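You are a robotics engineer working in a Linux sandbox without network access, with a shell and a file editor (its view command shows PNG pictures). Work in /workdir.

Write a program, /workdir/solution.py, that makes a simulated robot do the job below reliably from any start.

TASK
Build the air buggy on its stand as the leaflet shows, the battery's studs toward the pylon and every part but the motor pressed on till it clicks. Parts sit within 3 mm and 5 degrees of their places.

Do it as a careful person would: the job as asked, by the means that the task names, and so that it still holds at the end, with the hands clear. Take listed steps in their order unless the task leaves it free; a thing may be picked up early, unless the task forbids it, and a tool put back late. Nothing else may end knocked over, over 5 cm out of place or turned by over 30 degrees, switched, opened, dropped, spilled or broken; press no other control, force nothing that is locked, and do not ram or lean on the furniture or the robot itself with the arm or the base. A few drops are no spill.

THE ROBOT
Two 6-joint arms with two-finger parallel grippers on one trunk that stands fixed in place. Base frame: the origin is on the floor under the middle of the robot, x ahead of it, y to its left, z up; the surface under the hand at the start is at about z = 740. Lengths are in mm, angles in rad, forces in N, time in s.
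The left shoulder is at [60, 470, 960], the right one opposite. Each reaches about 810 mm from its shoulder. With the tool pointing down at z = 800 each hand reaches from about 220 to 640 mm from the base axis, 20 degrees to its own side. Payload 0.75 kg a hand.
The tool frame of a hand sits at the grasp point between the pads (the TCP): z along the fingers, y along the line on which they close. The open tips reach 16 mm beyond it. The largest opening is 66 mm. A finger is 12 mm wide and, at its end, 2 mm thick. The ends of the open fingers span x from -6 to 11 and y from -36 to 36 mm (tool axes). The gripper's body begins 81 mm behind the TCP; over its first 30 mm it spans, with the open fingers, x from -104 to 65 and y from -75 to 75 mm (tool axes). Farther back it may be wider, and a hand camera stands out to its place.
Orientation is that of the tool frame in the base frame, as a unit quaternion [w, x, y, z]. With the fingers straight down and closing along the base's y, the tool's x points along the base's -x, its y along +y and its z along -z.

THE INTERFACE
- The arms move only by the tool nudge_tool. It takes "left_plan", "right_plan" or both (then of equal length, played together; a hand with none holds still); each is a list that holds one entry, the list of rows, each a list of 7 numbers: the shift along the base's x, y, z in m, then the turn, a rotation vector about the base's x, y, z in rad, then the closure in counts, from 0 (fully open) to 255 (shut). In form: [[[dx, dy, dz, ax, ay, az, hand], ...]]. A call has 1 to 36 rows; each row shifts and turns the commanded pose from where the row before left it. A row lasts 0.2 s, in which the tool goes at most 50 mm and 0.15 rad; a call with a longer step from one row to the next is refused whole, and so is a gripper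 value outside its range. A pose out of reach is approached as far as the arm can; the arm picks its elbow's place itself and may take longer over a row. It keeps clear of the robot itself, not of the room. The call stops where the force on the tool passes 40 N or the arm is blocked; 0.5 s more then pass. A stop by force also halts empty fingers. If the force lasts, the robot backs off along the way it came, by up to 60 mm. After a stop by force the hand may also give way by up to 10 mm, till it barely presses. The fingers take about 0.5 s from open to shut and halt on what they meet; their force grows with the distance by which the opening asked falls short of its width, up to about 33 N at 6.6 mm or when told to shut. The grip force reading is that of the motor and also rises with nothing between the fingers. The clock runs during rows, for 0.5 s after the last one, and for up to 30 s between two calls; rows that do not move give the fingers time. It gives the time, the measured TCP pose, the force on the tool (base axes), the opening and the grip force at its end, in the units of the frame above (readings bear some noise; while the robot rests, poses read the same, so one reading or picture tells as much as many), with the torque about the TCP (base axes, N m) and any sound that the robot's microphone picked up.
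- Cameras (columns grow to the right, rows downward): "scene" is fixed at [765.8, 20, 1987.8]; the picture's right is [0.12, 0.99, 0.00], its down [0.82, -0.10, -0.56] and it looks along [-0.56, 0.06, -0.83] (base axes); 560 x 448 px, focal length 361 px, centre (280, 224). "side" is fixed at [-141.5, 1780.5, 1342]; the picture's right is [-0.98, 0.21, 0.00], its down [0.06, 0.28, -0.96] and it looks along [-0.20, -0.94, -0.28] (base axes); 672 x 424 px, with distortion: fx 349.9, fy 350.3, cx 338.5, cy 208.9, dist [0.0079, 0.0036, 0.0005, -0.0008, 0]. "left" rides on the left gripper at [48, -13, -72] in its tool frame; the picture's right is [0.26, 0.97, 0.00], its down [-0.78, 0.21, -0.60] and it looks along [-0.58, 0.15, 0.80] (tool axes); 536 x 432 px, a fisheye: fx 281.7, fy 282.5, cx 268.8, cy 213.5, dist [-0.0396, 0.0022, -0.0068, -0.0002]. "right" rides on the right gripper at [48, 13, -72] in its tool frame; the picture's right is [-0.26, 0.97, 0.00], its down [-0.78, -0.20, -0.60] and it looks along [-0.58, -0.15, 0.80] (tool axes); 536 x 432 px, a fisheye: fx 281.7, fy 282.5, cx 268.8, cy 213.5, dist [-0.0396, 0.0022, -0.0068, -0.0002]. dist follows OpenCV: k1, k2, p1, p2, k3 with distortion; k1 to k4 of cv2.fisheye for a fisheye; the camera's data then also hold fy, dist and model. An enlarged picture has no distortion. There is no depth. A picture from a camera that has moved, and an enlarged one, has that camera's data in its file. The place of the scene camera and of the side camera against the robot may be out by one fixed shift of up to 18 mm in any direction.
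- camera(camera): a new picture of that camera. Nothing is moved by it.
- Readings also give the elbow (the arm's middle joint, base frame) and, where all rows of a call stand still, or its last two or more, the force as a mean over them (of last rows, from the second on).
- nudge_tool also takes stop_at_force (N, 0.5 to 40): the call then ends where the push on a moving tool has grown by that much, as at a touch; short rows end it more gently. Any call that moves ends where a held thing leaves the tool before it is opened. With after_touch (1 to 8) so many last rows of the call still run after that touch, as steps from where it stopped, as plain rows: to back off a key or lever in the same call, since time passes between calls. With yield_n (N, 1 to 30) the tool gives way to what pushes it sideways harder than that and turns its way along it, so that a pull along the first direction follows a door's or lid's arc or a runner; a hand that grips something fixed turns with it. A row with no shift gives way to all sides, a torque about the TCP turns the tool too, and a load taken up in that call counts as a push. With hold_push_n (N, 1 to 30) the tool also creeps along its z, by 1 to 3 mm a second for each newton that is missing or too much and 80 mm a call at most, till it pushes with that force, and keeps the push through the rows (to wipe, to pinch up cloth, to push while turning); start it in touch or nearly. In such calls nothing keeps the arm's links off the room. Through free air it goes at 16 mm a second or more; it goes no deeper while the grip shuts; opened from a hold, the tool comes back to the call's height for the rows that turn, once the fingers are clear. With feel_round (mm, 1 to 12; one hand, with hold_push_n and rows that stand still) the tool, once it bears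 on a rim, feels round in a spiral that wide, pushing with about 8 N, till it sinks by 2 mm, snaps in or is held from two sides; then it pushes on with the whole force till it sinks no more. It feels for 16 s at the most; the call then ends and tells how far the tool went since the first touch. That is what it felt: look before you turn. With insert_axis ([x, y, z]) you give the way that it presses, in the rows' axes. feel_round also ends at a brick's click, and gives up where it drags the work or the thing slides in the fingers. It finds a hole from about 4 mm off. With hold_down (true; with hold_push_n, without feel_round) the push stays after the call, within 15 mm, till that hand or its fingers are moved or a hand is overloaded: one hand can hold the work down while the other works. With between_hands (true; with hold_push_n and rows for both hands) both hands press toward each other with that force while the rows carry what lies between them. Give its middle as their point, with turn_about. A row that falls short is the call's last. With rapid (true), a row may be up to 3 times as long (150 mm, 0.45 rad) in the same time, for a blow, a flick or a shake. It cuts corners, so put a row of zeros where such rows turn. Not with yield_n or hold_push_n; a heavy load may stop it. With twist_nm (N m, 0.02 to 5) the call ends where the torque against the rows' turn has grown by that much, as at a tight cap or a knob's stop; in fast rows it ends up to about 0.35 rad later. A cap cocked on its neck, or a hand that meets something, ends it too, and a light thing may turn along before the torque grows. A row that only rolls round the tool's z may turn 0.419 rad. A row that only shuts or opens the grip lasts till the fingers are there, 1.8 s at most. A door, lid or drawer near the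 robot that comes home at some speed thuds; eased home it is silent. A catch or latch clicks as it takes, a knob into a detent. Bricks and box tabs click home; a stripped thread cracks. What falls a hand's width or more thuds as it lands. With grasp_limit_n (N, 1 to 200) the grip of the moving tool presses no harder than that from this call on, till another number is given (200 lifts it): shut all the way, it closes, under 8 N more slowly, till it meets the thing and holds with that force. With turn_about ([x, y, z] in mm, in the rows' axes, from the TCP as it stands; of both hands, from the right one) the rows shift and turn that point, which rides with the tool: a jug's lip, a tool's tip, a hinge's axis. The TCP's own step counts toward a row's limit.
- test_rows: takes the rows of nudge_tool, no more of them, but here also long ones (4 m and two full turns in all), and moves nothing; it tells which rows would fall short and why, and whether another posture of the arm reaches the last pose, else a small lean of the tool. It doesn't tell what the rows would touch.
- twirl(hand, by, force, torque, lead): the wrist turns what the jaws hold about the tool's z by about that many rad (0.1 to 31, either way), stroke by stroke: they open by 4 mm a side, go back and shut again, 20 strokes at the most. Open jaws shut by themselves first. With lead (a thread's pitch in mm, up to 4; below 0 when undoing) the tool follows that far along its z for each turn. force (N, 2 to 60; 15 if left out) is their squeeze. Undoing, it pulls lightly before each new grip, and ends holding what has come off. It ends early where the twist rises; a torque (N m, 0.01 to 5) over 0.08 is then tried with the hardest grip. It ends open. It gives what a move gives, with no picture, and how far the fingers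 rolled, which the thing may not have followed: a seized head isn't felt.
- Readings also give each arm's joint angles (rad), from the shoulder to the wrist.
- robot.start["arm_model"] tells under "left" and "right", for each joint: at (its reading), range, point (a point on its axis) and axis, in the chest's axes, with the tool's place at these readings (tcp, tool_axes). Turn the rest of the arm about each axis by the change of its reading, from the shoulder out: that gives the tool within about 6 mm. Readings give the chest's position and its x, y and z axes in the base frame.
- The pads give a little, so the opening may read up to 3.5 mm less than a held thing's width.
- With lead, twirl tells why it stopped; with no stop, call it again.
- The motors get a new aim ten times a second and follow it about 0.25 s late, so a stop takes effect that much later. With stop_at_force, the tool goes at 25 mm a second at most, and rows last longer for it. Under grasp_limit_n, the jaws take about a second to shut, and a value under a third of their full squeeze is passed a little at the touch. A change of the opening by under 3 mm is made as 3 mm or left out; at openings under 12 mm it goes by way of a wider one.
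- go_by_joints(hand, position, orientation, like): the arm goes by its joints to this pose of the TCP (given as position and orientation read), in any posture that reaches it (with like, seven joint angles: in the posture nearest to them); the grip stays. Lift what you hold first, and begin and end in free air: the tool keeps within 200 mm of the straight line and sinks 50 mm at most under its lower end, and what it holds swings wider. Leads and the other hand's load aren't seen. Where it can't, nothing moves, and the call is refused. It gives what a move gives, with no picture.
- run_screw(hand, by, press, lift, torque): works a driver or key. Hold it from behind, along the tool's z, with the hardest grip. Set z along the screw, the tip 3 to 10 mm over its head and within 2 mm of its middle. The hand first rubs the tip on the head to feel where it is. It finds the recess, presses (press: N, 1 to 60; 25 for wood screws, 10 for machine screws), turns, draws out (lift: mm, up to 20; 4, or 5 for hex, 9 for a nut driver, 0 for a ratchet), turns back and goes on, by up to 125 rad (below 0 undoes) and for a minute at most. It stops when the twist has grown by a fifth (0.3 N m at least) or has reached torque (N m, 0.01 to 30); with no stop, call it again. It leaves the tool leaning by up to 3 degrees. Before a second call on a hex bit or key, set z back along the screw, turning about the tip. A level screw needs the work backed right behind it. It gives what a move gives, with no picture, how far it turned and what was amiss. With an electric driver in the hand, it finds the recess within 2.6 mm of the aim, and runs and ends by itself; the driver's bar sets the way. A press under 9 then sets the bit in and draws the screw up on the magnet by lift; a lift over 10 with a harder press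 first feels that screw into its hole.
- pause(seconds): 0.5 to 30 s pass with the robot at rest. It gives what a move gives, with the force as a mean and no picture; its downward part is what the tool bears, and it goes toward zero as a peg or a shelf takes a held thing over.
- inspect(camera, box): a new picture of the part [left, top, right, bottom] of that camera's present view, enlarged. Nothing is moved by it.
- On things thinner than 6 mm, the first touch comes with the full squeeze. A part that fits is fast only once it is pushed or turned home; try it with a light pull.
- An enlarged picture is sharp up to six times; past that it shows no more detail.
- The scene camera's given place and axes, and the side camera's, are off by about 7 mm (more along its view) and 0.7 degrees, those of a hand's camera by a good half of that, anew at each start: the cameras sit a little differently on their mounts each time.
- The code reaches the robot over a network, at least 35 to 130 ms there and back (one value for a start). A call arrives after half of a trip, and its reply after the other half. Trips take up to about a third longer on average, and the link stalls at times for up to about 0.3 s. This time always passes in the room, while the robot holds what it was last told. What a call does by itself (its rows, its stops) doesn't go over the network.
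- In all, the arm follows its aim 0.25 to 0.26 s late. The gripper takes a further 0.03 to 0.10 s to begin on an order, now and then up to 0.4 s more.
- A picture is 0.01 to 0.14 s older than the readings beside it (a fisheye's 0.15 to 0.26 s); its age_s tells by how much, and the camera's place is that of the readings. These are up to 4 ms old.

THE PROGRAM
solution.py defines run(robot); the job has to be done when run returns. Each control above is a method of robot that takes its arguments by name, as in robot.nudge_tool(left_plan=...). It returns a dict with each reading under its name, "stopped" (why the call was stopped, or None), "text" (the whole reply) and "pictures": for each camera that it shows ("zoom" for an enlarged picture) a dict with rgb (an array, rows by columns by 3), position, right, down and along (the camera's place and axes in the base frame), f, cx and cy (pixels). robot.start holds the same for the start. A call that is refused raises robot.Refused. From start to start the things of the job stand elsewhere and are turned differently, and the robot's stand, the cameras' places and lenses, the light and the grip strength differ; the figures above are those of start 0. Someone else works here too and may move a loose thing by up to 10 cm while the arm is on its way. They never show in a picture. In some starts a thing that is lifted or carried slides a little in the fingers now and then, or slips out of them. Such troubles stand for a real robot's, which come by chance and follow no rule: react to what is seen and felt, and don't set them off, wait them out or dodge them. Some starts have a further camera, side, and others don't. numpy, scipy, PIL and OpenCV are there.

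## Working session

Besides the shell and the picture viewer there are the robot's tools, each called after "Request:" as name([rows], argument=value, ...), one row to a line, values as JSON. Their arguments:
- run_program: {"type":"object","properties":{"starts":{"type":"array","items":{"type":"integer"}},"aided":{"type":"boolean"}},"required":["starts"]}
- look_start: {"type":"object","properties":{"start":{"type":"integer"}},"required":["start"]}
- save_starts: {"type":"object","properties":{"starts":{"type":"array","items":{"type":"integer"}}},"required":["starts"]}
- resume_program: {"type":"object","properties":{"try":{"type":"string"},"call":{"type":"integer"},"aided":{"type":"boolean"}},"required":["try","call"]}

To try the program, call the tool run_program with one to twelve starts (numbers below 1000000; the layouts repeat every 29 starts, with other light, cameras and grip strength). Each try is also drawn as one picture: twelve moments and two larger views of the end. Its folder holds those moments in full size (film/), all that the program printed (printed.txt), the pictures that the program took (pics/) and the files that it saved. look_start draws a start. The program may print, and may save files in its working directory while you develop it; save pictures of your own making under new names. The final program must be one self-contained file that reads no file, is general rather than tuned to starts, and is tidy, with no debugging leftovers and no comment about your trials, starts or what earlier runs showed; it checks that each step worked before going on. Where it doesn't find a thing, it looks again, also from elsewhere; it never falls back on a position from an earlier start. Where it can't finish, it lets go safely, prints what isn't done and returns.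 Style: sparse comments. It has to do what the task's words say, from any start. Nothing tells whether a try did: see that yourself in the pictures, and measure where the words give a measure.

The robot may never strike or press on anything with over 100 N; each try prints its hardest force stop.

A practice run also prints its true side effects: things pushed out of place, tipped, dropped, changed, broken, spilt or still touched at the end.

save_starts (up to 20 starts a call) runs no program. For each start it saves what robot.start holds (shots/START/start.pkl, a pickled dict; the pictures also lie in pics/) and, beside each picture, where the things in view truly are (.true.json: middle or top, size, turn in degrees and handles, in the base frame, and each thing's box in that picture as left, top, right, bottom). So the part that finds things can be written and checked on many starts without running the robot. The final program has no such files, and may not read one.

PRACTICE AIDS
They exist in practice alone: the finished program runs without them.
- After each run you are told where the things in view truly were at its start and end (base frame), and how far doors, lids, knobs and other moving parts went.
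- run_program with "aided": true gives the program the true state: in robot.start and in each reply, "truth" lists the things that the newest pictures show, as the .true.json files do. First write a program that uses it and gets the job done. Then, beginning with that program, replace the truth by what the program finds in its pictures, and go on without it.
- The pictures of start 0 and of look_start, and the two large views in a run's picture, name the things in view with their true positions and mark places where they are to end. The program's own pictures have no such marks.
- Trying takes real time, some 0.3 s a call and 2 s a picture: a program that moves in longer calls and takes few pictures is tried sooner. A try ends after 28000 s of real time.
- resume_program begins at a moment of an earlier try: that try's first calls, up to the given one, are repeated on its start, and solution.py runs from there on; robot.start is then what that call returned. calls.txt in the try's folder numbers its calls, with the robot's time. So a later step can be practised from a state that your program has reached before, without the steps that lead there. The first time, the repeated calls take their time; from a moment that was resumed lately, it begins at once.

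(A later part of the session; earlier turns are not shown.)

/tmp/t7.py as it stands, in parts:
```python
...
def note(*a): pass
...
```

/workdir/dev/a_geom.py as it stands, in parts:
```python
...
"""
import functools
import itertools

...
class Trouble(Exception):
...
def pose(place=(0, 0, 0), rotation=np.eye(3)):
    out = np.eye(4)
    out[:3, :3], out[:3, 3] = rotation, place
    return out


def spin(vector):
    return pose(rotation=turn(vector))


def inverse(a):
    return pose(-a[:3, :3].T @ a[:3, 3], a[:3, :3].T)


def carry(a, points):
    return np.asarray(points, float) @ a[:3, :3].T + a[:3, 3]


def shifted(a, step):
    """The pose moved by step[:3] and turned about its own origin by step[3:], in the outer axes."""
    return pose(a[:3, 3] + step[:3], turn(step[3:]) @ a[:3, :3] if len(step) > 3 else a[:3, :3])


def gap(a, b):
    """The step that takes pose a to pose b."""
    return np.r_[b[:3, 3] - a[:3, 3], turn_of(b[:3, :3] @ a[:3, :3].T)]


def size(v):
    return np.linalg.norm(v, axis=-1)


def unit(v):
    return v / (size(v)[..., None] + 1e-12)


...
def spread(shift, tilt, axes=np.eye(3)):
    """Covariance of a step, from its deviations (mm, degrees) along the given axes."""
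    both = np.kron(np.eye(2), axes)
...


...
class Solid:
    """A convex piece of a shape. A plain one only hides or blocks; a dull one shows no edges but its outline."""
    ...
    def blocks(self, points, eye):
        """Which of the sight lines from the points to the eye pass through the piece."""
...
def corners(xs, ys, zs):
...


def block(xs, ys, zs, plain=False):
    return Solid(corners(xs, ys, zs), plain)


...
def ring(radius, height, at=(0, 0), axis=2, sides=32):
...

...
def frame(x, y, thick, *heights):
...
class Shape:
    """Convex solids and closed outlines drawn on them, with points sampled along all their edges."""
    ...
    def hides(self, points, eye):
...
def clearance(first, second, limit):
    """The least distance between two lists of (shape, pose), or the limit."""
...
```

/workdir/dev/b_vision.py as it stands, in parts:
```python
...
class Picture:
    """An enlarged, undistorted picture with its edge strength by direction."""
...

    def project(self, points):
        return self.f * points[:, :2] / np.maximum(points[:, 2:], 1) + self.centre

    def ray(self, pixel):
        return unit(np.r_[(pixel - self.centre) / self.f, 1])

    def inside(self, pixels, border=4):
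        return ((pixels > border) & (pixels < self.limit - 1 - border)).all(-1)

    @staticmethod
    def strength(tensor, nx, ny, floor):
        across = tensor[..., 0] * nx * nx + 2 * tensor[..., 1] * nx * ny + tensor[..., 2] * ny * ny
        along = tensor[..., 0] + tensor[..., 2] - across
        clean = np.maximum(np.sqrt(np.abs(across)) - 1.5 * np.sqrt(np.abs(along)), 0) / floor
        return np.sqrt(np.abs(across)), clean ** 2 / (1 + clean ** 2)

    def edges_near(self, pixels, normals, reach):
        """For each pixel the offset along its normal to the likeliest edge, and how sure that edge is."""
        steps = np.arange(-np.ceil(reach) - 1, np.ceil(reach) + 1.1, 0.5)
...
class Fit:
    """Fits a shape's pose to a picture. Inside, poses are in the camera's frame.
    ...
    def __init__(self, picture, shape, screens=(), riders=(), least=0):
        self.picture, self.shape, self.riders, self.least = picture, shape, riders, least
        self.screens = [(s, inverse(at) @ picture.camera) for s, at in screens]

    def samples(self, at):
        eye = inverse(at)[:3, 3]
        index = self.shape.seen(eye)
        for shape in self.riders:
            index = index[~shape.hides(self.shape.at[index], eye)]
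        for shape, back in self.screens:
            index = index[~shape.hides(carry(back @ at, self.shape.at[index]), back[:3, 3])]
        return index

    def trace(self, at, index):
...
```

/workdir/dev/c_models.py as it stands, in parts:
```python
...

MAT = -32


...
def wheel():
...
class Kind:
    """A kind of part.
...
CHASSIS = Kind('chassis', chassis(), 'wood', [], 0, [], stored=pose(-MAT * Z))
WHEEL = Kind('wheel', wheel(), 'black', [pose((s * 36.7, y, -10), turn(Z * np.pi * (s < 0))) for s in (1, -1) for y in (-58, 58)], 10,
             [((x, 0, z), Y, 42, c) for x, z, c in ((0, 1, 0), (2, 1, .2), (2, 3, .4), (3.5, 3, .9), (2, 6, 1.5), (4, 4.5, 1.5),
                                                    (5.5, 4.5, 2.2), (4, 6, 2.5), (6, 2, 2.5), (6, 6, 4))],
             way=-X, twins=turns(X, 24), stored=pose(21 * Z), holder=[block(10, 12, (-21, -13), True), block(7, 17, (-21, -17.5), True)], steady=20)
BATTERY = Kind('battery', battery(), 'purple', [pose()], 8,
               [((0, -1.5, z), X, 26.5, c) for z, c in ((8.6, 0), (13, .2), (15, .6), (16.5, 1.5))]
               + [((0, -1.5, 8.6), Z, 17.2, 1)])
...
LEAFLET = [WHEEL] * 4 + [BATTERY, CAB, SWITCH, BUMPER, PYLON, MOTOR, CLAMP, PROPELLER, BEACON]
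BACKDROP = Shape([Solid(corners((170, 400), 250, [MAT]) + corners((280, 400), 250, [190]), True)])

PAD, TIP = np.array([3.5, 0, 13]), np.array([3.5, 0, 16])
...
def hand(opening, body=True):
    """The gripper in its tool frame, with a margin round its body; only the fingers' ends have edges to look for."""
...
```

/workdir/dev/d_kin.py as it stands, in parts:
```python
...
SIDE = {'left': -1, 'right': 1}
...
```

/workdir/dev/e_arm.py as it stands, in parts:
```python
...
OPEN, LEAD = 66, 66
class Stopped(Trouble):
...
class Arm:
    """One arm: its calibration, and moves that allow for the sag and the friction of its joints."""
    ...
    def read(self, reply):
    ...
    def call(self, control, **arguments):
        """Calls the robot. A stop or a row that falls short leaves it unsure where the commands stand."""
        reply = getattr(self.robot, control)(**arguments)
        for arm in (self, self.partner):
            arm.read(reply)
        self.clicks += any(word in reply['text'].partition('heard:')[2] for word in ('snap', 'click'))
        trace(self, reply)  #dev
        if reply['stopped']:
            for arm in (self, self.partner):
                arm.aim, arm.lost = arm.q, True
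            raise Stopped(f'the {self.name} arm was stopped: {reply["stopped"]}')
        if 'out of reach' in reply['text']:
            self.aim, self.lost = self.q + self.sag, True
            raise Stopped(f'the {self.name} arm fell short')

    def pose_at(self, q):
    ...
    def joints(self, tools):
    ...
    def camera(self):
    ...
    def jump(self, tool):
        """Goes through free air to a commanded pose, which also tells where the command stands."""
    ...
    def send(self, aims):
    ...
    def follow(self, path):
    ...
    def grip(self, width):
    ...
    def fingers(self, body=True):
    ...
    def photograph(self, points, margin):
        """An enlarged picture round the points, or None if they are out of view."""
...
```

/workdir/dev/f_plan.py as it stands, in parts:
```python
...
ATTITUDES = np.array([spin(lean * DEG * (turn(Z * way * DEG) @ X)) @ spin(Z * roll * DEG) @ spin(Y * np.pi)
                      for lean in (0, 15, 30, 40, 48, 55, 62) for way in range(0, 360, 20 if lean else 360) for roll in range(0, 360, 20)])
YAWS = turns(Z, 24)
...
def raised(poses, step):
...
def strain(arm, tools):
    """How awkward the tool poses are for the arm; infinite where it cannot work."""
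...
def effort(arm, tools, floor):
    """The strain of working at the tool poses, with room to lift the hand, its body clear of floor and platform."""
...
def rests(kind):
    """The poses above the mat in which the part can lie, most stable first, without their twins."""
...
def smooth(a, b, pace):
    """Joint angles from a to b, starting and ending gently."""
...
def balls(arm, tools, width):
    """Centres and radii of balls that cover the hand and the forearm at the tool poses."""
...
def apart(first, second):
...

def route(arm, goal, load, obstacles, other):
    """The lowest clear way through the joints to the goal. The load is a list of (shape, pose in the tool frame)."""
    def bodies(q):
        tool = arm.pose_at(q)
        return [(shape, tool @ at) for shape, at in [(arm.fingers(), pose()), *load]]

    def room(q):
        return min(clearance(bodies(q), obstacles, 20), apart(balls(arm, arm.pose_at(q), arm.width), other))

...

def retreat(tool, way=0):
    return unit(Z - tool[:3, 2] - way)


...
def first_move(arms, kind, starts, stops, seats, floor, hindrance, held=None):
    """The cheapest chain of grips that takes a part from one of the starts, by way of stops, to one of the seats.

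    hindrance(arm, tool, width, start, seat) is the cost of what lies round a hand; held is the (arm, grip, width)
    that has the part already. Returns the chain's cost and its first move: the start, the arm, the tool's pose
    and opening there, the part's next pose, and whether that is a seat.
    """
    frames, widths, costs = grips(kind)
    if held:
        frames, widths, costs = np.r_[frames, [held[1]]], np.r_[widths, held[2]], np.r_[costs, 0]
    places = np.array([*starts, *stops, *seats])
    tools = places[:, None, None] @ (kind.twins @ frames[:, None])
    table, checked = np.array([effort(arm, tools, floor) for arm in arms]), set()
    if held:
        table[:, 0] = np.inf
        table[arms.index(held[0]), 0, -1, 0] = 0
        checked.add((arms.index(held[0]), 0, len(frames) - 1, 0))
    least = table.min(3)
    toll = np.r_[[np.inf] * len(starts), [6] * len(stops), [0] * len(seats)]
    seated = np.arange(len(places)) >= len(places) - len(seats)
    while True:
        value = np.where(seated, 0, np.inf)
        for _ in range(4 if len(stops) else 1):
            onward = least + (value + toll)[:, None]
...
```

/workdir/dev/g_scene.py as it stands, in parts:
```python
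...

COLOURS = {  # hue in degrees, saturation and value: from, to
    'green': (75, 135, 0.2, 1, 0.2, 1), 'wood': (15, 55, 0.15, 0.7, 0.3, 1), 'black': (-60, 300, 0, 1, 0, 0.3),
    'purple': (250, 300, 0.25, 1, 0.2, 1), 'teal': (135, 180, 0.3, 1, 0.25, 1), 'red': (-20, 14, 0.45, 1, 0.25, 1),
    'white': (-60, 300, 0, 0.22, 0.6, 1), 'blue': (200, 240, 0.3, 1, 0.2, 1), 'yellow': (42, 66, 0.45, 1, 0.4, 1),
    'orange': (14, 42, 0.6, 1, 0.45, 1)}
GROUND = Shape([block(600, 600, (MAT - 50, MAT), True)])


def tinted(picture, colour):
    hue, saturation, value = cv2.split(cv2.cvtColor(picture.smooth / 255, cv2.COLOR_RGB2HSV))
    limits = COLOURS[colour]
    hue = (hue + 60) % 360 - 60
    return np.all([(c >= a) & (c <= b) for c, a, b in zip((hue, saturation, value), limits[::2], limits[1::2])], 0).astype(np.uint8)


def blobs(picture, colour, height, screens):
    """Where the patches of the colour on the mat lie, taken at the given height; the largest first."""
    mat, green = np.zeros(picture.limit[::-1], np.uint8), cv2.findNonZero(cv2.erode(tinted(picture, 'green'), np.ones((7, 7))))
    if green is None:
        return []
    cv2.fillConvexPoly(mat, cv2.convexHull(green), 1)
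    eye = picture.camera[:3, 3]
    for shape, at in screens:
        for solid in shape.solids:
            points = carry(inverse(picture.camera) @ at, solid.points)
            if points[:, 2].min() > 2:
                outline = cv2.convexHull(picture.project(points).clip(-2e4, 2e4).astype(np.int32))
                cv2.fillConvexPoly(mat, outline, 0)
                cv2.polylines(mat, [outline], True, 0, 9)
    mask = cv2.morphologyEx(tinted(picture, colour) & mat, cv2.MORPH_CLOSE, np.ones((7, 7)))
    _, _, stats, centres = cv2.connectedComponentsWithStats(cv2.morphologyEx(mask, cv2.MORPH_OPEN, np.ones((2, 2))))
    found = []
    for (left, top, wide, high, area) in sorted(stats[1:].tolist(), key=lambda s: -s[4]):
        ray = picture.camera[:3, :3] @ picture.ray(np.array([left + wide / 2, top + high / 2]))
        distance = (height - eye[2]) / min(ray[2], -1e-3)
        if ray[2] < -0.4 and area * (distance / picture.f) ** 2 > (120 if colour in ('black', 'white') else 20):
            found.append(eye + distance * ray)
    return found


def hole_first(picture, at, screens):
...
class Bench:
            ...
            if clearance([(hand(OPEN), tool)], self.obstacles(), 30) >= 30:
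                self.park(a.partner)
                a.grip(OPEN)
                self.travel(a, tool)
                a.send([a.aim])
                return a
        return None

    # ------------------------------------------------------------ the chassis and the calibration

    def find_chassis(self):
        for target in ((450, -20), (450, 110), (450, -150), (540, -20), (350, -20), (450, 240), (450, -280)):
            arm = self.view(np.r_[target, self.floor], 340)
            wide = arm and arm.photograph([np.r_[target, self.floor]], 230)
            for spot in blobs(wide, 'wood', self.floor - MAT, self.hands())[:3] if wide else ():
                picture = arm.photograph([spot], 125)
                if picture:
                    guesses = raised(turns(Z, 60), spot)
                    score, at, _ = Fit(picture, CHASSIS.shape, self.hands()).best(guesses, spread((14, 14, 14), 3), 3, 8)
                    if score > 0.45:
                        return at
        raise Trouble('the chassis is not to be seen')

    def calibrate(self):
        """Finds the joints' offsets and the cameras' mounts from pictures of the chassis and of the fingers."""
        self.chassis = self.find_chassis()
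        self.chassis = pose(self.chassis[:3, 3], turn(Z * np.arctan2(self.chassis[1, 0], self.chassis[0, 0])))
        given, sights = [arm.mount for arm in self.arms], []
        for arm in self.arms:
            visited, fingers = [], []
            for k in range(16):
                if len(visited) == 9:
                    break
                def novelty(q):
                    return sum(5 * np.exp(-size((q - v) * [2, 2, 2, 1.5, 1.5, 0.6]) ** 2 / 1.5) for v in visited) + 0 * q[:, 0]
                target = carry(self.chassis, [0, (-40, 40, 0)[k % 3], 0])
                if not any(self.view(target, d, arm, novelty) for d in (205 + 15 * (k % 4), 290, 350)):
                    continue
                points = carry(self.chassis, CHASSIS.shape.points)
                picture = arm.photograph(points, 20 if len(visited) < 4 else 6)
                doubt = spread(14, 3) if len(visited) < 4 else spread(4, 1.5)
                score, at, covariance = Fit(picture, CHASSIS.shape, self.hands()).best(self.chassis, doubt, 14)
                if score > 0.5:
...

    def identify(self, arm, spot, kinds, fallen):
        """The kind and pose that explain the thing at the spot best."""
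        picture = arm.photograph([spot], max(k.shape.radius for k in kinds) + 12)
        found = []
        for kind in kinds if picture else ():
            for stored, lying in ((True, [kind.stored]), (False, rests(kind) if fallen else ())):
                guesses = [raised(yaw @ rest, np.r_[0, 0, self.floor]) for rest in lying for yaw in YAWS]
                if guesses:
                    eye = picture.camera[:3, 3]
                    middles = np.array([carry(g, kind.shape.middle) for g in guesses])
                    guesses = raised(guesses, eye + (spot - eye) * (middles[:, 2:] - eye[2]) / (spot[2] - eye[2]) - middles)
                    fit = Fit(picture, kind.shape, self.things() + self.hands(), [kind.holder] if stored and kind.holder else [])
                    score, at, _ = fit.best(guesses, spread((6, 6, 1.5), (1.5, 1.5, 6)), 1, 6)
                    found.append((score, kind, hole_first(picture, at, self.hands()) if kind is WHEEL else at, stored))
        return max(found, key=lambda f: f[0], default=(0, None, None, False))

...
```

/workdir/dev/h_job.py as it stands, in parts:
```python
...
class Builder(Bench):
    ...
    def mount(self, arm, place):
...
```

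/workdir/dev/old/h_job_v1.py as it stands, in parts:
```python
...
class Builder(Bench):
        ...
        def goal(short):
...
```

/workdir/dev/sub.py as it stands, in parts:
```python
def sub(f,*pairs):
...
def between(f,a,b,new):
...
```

View /workdir/pics/a.png

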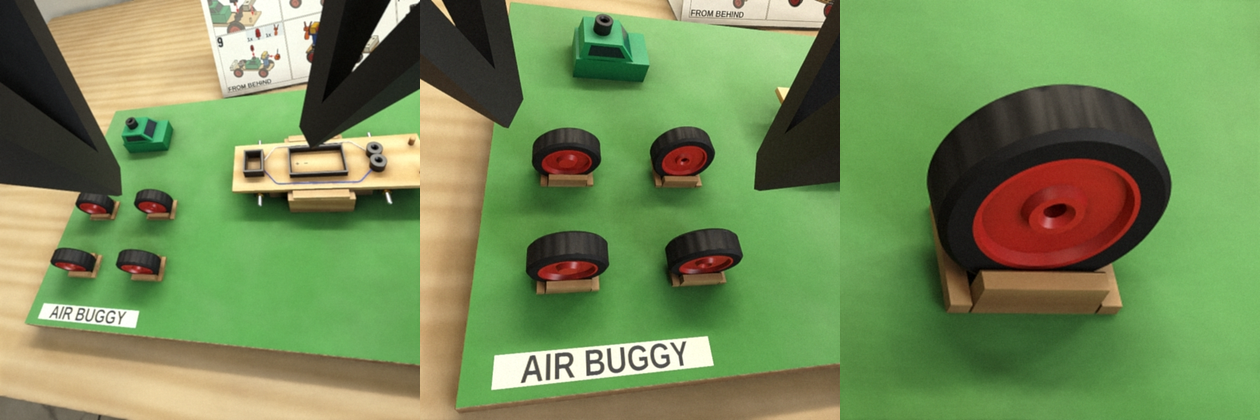

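```bash
cd /workdir; cp -r dev /tmp/dev_bak_0300; cat dev/sub.py; ./ed <<'E'
sub('a_geom.py',('''import functools
''','''import contextlib
import functools
'''))
sub('b_vision.py',('''    def project(self, points):''','''    def halved(self):
        cx, cy = (self.centre + 0.5) / 2
        rgb = cv2.resize(self.rgb, None, fx=0.5, fy=0.5, interpolation=cv2.INTER_AREA)
        return Picture(dict(rgb=rgb, f=self.f / 2, cx=cx, cy=cy), self.camera)

    def project(self, points):'''),
('''        self.screens = [(s, inverse(at) @ picture.camera) for s, at in screens]
''','''        self.screens = [(solid, inverse(at) @ picture.camera) for s, at in screens for solid in s.solids
                        if picture.shows(carry(inverse(picture.camera) @ at, solid.points))]
'''),
('''        for shape, back in self.screens:
            index = index[~shape.hides(carry(back @ at, self.shape.at[index]), back[:3, 3])]
        return index
''','''        if self.screens:
            middle = carry(at, self.shape.middle)
            along = (self.middles @ middle / (middle @ middle)).clip(0, 1)
            for k in np.flatnonzero(size(self.middles - along[:, None] * middle) < self.radii + self.shape.radius):
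                solid, back = self.screens[k]
                index = index[~solid.blocks(carry(back @ at, self.shape.at[index]), back[:3, 3])]
        return index
'''),
('''                        if picture.shows(carry(inverse(picture.camera) @ at, solid.points))]
''','''                        if picture.shows(carry(inverse(picture.camera) @ at, solid.points))]
        self.middles = np.array([carry(inverse(back), solid.middle) for solid, back in self.screens])
        self.radii = np.array([solid.radius for solid, _ in self.screens])
'''),
('''    @staticmethod
    def strength(''','''    def shows(self, points):
        """Whether the body that the points span may be in view."""
        low, high = (edge * points[:, 2:] / self.f for edge in (-self.centre, self.limit - self.centre))
        return not ((points[:, :2] < low).all(0).any() or (points[:, :2] > high).all(0).any())

    @staticmethod
    def strength('''))
sub('c_models.py',("WHEEL = Kind('wheel', wheel(), 'black',","WHEEL = Kind('wheel', wheel(), 'red',"),
('''MAT = -32
''','''MAT, TABLE = -32, -57
'''),
('''BACKDROP = Shape([Solid(corners((170, 400), 250, [MAT]) + corners((280, 400), 250, [190]), True)])
''','''BOARD = block((-150, 140), 300, (TABLE, MAT), True)
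ROOM = Shape([BOARD, block(600, 700, (TABLE - 50, TABLE), True), Solid(corners((160, 400), 250, [TABLE]) + corners((280, 400), 250, [190]), True)])
'''))
sub('e_arm.py',('''        reply = getattr(self.robot, control)(**arguments)
''','''        try:
            reply = getattr(self.robot, control)(**arguments)
        except self.robot.Refused as refusal:
            self.aim, self.lost = self.q + self.sag, True
            raise Stopped(f'a move of the {self.name} arm was refused: {refusal}') from None
'''))
between('f_plan.py','def route(','def retreat(','''class Blocked(Trouble):
    pass


def detour(arm, start, end, clear, floor):
    """Joint postures that lead from start to end, found by growing random clear ways from both; or None."""
    random, trees = np.random.default_rng(0), ([[start]], [[end]])
    for k in range(400):
        mine, theirs = trees[k % 2], trees[1 - k % 2]
        path = mine[random.integers(len(mine))]
        q = path[-1] + random.uniform(0.3, 1.5) * random.normal([0, -0.06, 0, 0, 0, 0], [0.1, 0.08, 0.1, 0.15, 0.15, 0.3])
        if np.isfinite(effort(arm, arm.pose_at(q)[None], floor)[0]) and clear(path[-1], q):
            mine.append([*path, q])
            nearest = min(theirs, key=lambda p: size(p[-1] - q))
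            if clear(q, nearest[-1]):
                return [*path, q, *nearest[::-1]][::1 - 2 * (k % 2)]
    return None


def route(arm, goal, load, obstacles, other, floor):
    """The lowest clear way through the joints to the goal. The load is a list of (shape, pose in the tool frame)."""
    def bodies(q):
        tool = arm.pose_at(q)
        return [(shape, tool @ at) for shape, at in [(arm.fingers(), pose()), *load]]

    def room(q):
        return min(clearance(bodies(q), obstacles, 20), apart(balls(arm, arm.pose_at(q), arm.width), other))

    def lowest(q):
        return min(carry(at, shape.points)[:, 2].min() for shape, at in bodies(q))

    def lifted(q, height):
        for _ in range(3):
            q = q - np.eye(6)[1] * max(0, height - lowest(q)) / size(arm.pose_at(q)[:2, 3] - arm.base[:2])
        return q

    def clear(a, b):
        return size(a - b) < 1e-4 or all(room(q) >= min(14, *(m + 200 * size(q - e) for m, e in zip(margins, (start, end))))
                                         for q in smooth(a, b, 12))

    start, end = arm.q, arm.joints(goal)
    if np.isnan(end).any() or room(end) < -12:
        raise Blocked(f'the {arm.name} arm cannot get there')
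    margins = [min(0.8 * r, r) - 1 for r in (room(start), room(end))]
    for swing, rise in itertools.product((0, 0.12, 0.25), (0, 15, 30, 45, 60, 80, 110, 150)):
        height, aside = min(lowest(start), lowest(end)) + rise, np.eye(6)[0] * swing * -SIDE[arm.name]
        posts = [start, *(lifted(q, height) for q in (start, start + aside, end + aside, end)), end]
        if all(clear(a, b) for a, b in zip(posts[1:], posts[2:-1])) and clear(*posts[:2]) and clear(*posts[-2:]):
            break
    else:
        posts = detour(arm, start, end, clear, floor)
        note('detour', arm.name, posts and len(posts), margins)  #dev
    if not posts:
        raise Blocked(f'the {arm.name} arm finds no free way')
    return np.vstack([smooth(a, b, 30) for a, b in zip(posts, posts[1:]) if size(a - b) > 1e-4] + [[end]])


''')
sub('f_plan.py',('''held is the (arm, grip, width)
    that has the part already. Returns''','''held is the (arm, grip, width,
    cost of seating with it) that has the part already. Returns'''),
('''        table[:, 0] = np.inf
''','''        table[:, len(places) - len(seats):, -1] += held[3]
        table[:, 0] = np.inf
'''))

between('g_scene.py','COLOURS = {','    # ------------------------------------------------------------ the chassis and','''COLOURS = {  # hue in degrees, saturation and value: from, to
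    'green': (75, 135, 0.2, 1, 0.2, 1), 'wood': (15, 55, 0.15, 0.7, 0.3, 1), 'purple': (250, 300, 0.25, 1, 0.2, 1),
    'teal': (135, 180, 0.3, 1, 0.25, 1), 'red': (-20, 14, 0.45, 1, 0.17, 1), 'white': (-60, 300, 0, 0.22, 0.6, 1),
    'blue': (200, 240, 0.3, 1, 0.2, 1), 'yellow': (42, 66, 0.45, 1, 0.4, 1), 'orange': (14, 42, 0.6, 1, 0.45, 1)}
GROUND = Shape([block(600, 600, (-50, 0), True)])
FLIPS = np.array([pose(rotation=r) for r in Rotation.create_group('O').as_matrix()])


def tinted(picture, colour):
    hue, saturation, value = cv2.split(cv2.cvtColor(picture.smooth / 255, cv2.COLOR_RGB2HSV))
    limits = COLOURS[colour]
    hue = (hue + 60) % 360 - 60
    return np.all([(c >= a) & (c <= b) for c, a, b in zip((hue, saturation, value), limits[::2], limits[1::2])], 0).astype(np.uint8)


def blobs(picture, colour, height, screens, anywhere=False):
    """Where the patches of the colour lie, on the mat or anywhere, taken at the given height; the largest first."""
    field = np.full(picture.limit[::-1], anywhere, np.uint8)
    green = cv2.findNonZero(cv2.erode(tinted(picture, 'green'), np.ones((7, 7))))
    if green is not None:
        cv2.fillConvexPoly(field, cv2.convexHull(green), 1)
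    for shape, at in screens:
        for solid in shape.solids:
            points = carry(inverse(picture.camera) @ at, solid.points)
            if points[:, 2].min() > 2:
                outline = cv2.convexHull(picture.project(points).clip(-2e4, 2e4).astype(np.int32))
                cv2.fillConvexPoly(field, outline, 0)
                cv2.polylines(field, [outline], True, 0, 5)
    mask = cv2.morphologyEx(tinted(picture, colour) & field, cv2.MORPH_CLOSE, np.ones((7, 7)))
    _, _, stats, _ = cv2.connectedComponentsWithStats(cv2.morphologyEx(mask, cv2.MORPH_OPEN, np.ones((2, 2))))
    eye, found = picture.camera[:3, 3], []
    for (left, top, wide, high, area) in sorted(stats[1:].tolist(), key=lambda s: -s[4]):
        ray = picture.camera[:3, :3] @ picture.ray(np.array([left + wide / 2, top + high / 2]))
        distance = (height - eye[2]) / min(ray[2], -1e-3)
        if ray[2] < -0.4 and (120 if colour == 'white' else 20) < area * (distance / picture.f) ** 2 < (4000 if anywhere else np.inf):
            found.append(eye + distance * ray)
    return found


@functools.cache
def tumbles(kind):
    """Attitudes spread over all that the part can take, without their twins."""
    rotations = Rotation.random(3000, random_state=0).as_matrix()
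    return np.array([pose(rotation=r) for r in rotations if np.trace(r @ kind.twins[:, :3, :3], axis1=1, axis2=2).argmax() == 0])


def best_fit(fit, guesses, doubt, tries, good):
    """The score and the pose of the best fit, looked for farther afield if the first is not good."""
    near = fit.best(guesses, doubt, tries, 7)[:2]
    if near[0] > good:
        return near
    far = fit.best(guesses, 16 * doubt, 5 * tries, 10)[:2]
    return far if far[0] > near[0] + 0.06 else near


class Part:
    """A part, and whether it is sure which way round it lies. In a hand, its pose is in the tool frame."""

    def __init__(self, kind, at, sure=False):
        self.kind, self.at, self.sure = kind, at, sure

    def body(self):
        return self.kind.shape, self.at

    def points(self):
        return carry(self.at, self.kind.shape.points)

    def middle(self):
        return carry(self.at, self.kind.shape.middle)

    def read_hub(self, picture, at, screens):
        """Turns a wheel round, and is then sure of it, if its hub in the pose `at` plainly shows a hole or none."""
        eye = carry(inverse(at), picture.camera[:3, 3])
        face = np.sign(eye[0])
        hub = carry(at, np.vstack([ring(r, face * 6.5, axis=0, sides=16) for r in (0.7, 1.4, 2, 2.6)]))
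        pixels = picture.project(carry(inverse(picture.camera), hub)).astype(np.float32)
        hidden = any(shape.hides(carry(inverse(there), hub), (inverse(there) @ picture.camera)[:3, 3]).any() for shape, there in screens)
        if not hidden and abs(unit(eye - face * 6.5 * X)[0]) > 0.4 and picture.inside(pixels).all():
            dark, light = np.percentile(cv2.remap(picture.smooth[..., 0], pixels[None], None, cv2.INTER_LINEAR), (8, 92))
            note('hub', face, dark, light, dark / light, unit(eye - face * 6.5 * X)[0], self.sure)  #dev
            if not 0.65 < dark / light < 0.8:
                self.at, self.sure = self.at @ spin(Z * np.pi * ((dark / light < 0.7) != (face < 0))), True


class Bench:
    """The arms, and what is known of the buggy and of the parts round it."""

    def __init__(self, robot):
        self.arms = [Arm(robot, name) for name in ('left', 'right')]
        for arm in self.arms:
            arm.partner = self.arms[arm is self.arms[0]]
        self.chassis = self.stand = self.lost_at = None
        self.buggy, self.mounted, self.loose, self.holders, self.shunned = CHASSIS.shape, [], [], [], []
        self.held = {arm: None for arm in self.arms}
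        self.floor = 765

    def things(self, but=None):
        buggy = [] if self.chassis is None else [(self.buggy, self.chassis)]
        return buggy + self.holders + [part.body() for part in self.loose if part is not but]

    def obstacles(self, but=None):
        return [(GROUND, pose([450, 0, self.floor])) if self.stand is None else (ROOM, self.stand), *self.things(but)]

    def load(self, arm):
        return [self.held[arm].body()] if self.held[arm] else []

    def hands(self):
        return [(shape, arm.tool @ at) for arm in self.arms for shape, at in [(arm.fingers(False), pose()), *self.load(arm)]]

    def travel(self, arm, goal):
        other = arm.partner
        if arm.lost:
            arm.jump(arm.tool)
        arm.follow(route(arm, goal, self.load(arm), self.obstacles(), balls(other, other.tool, other.width), self.floor))

    def park(self, arm):
        if size(gap(arm.tool, arm.home)[:3]) > 40:
            self.travel(arm, arm.home)

    def view(self, target, distance, arm=None, bias=lambda q, sight: 0):
        """Brings the camera of a free hand to see the target past the fingers, and returns that arm."""
        options = []
        for a in [arm] if arm else [a for a in self.arms if not self.held[a]]:
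            sight = ATTITUDES[:, :3, :3] @ unit(np.array([-0.3, -0.08 * SIDE[a.name], 0.95]))
            tools = raised(ATTITUDES, target - distance * sight - ATTITUDES[:, :3, :3] @ a.mount[:3, 3])
            q = np.nan_to_num(a.joints(tools))
            cost = strain(a, tools) + ((sight[:, 2] + 0.9).clip(0) / 0.12) ** 2 + bias(q, sight) + (0 if arm else 0.15 * size(q - a.q) ** 2)
            cost[sight[:, 2] > -0.55] = np.inf
            options += [(cost[k], a, tools[k]) for k in np.argsort(cost)[:60] if np.isfinite(cost[k])]
        roomy = (o for o in sorted(options, key=lambda o: o[0]) if clearance([(hand(OPEN), o[2])], self.obstacles(), 30) >= 30)
        for _, a, tool in itertools.islice(roomy, 3):
            with contextlib.suppress(Blocked):
                self.park(a.partner)
                a.grip(OPEN)
                self.travel(a, tool)
                a.send([a.aim])
                return a
        return None

    def views(self, target, distance, count, bias=lambda sight: 0):
        """Yields arms whose cameras see the target from one side after another."""
        sights = []

        def cost(_, sight):
            return bias(sight) + sum(12 * np.exp(-size(sight - s) ** 2 / 0.4) for s in sights)

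        for _ in range(count):
            arm = self.view(target, distance, bias=cost) or self.view(target, distance + 90, bias=cost)
            if arm:
                sights.append(unit(target - arm.camera[:3, 3]))
                yield arm

''')
sub('g_scene.py',('''                def novelty(q):
                    return sum(5 * np.exp(-size((q - v) * [2, 2, 2, 1.5, 1.5, 0.6]) ** 2 / 1.5) for v in visited) + 0 * q[:, 0]
''',''),
('''            visited, fingers = [], []
''','''            visited, fingers = [], []

            def novelty(q, _):
                return sum(5 * np.exp(-size((q - v) * [2, 2, 2, 1.5, 1.5, 0.6]) ** 2 / 1.5) for v in visited)

'''),
("score, at, _ = Fit(picture, CHASSIS.shape, self.hands()).best(guesses, spread((14, 14, 14), 3), 3, 8)","score, at, _ = Fit(picture, self.buggy, self.hands()).best(guesses, spread(14, 3), 3, 8)"))
s=open('g_scene.py').read()
s=s[:s.index('    def identify(')]+'''    def level(self, spot):
        """The height of the mat or of the table under the spot."""
        return self.floor + (TABLE - MAT) * (BOARD.distance(np.r_[carry(inverse(self.stand), spot)[:2], MAT - 1][None])[0] > 0)

    def identify(self, arm, spot, kinds, fallen):
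        """The score and the part that explain the thing at the spot best: laid out, at rest, or leaning on something."""
        picture = arm.photograph([spot], max(k.shape.radius for k in kinds) + (18 if fallen else 12))
        eye, screens, best = arm.camera[:3, 3], self.things() + self.hands(), (0, None)

        def sighted(height):
            return eye + np.multiply.outer((height - eye[2]) / (spot[2] - eye[2]), spot - eye)

        for stage, kind in itertools.product(range(3 if fallen else 1), kinds) if picture else ():
            if best[0] > (0.72 if fallen else 1):
                break
            riders, least, middle = [kind.holder] if kind.holder and not stage else [], 5 * kind.shape.radius, kind.shape.middle
            if stage < 2:
                guesses = raised(YAWS[:, None] @ (rests(kind) if stage else kind.stored[None]), self.level(spot) * Z).reshape(-1, 4, 4)
                middles = guesses[:, :3, :3] @ middle + guesses[:, :3, 3]
                guesses, doubt = raised(guesses, sighted(middles[:, 2]) - middles), spread((6, 6, 1.5), (1.5, 1.5, 6))
            else:
                points = [p for p in sighted(self.floor + np.arange(-12, 90, 25)) if 0 < self.room_at(p) < kind.shape.radius]
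                guesses = [raised(tumbles(kind), p - tumbles(kind)[:, :3, :3] @ middle) for p in points]
                doubt = spread(8, 9)
            if len(guesses):
                coarse = Fit(picture.halved() if stage else picture, kind.shape, screens, riders, least)
                at = coarse.best(guesses, doubt, 1, (6, 12, 40)[stage])[1]
                score, at = best_fit(Fit(picture, kind.shape, screens, riders, least), at, spread(1.5, 2.5), 8, 0.66)
                note('try', kind.name, stage, np.size(guesses) // 16, score, at[:3, 3], at[2, :3])  #dev
                best = max(best, (score, Part(kind, at, not stage)), key=lambda b: b[0])
        return best

    def room_at(self, point):
        return min(shape.distance(carry(inverse(at), [point]))[0] for shape, at in self.things())

    def missing(self):
        kinds = list(LEAFLET)
        for part in [*self.mounted, *self.loose, *filter(None, self.held.values())]:
            kinds.remove(part.kind)
        return kinds

    def scan(self, arm, target, fallen):
        """Takes stock of the missing parts that show round the target."""
        wide = arm.photograph([target], 135)
        for colour in dict.fromkeys(k.colour for k in self.missing()) if wide else ():
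            known = [p for p in [*self.loose, *(Part(p.kind, self.chassis @ p.at) for p in self.mounted)] if p.kind.colour == colour]
            screens = [p.body() for p in known] if fallen else self.things()
            for spot in blobs(wide, colour, self.floor + 15, screens + self.hands(), fallen)[:8]:
                kinds = [k for k in dict.fromkeys(self.missing()) if k.colour == colour]
                score, part = self.identify(arm, spot, kinds, fallen) if kinds else (0, None)
                if score > (0.52 if fallen else 0.58) and all(size(part.middle() - p.middle()) > 12 for p in known):
                    note('found', part.kind.name, score, part.at[:3, 3], part.at[2, :3])  #dev
                    if part.sure and part.kind.holder:
                        tilt = Rotation.align_vectors([Z], [part.at[:3, :3] @ part.kind.stored[2, :3]])[0].as_rotvec()
                        self.holders.append((part.kind.holder, shifted(part.at, np.r_[0, 0, 0, tilt])))
                    part.sure &= not fallen and part.kind not in (WHEEL, BATTERY)
                    known.append(part)
                    self.loose.append(part)

    def examine(self, part):
        """Looks at a loose part from several sides, to settle which way round it lies."""
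        kind, centre = part.kind, pose(part.kind.shape.middle)
        options = [(0, part.at @ centre @ flip @ inverse(centre)) for flip in ([pose()] if kind is WHEEL else FLIPS)]
        looks = 0
        for arm in self.views(part.middle(), 215, 5, lambda sight: 30 * (kind is WHEEL) * (np.abs(sight @ part.at[:3, 0]) < 0.52)):
            picture, screens = arm.photograph(part.points(), 12), self.things(part) + self.hands()
            if picture:
                fit = Fit(picture, kind.shape, screens)
                fits = [fit.best(at, spread(3, 3), 12 if len(options) < 9 else 3, 2) for _, at in options]
                if max(f[0] for f in fits) > 0.45:
                    options = sorted(((total + f[0], f[1]) for (total, _), f in zip(options, fits)), key=lambda o: -o[0])
                    options, looks = [o for o in options if o[0] > options[0][0] - 0.25][:8], looks + 1
                    part.at, part.sure = options[0][1], looks == 3 and kind is not WHEEL
                    note('examine', kind.name, np.array([o[0] for o in options]), part.at[:3, 3], part.at[2, :3])  #dev
                    if kind is WHEEL:
                        part.read_hub(picture, part.at, screens)
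            if part.sure:
                return
        if looks < 2:
            self.lose(part)
        part.sure = True

    def lose(self, part):
        self.loose.remove(part)
        self.lost_at = part.middle()
        raise Trouble(f'the {part.kind.name} is not where it was')

    def survey(self):
        for target in carry(self.stand, [(x, y, MAT) for y in (210, -200) for x in (-60, 60)] + [(0, -130, MAT), (0, 130, MAT)]):
            for arm in self.views(target, 270, 1) if self.missing() else ():
                self.scan(arm, target, False)

    def search(self, near):
        """Looks for missing parts, from all sides of the point and then ever farther from it."""
        near = np.r_[near[:2], self.floor]
        grid = sorted(carry(self.stand, corners((-230, -110, 0, 110), range(-420, 421, 140), [MAT])), key=lambda t: size(t - near))
        for target, count in [(near, 3), *((t, 1) for t in grid), *((t, 3) for t in grid[:6])]:
            for arm in self.views(target, 270, count):
                self.scan(arm, target, True)
                if not self.missing():
                    return
'''
open('g_scene.py','w').write(s)
E
```

```text
def sub(f,*pairs):
    f='/workdir/dev/'+f; s=open(f).read()
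    for a,b in pairs:
        assert s.count(a)==1,(f,s.count(a),a); s=s.replace(a,b)
    open(f,'w').write(s)
def between(f,a,b,new):
    f='/workdir/dev/'+f; s=open(f).read(); i=s.index(a); j=s.index(b,i) if b else len(s)
    open(f,'w').write(s[:i]+new+s[j:])
1725 lines
```

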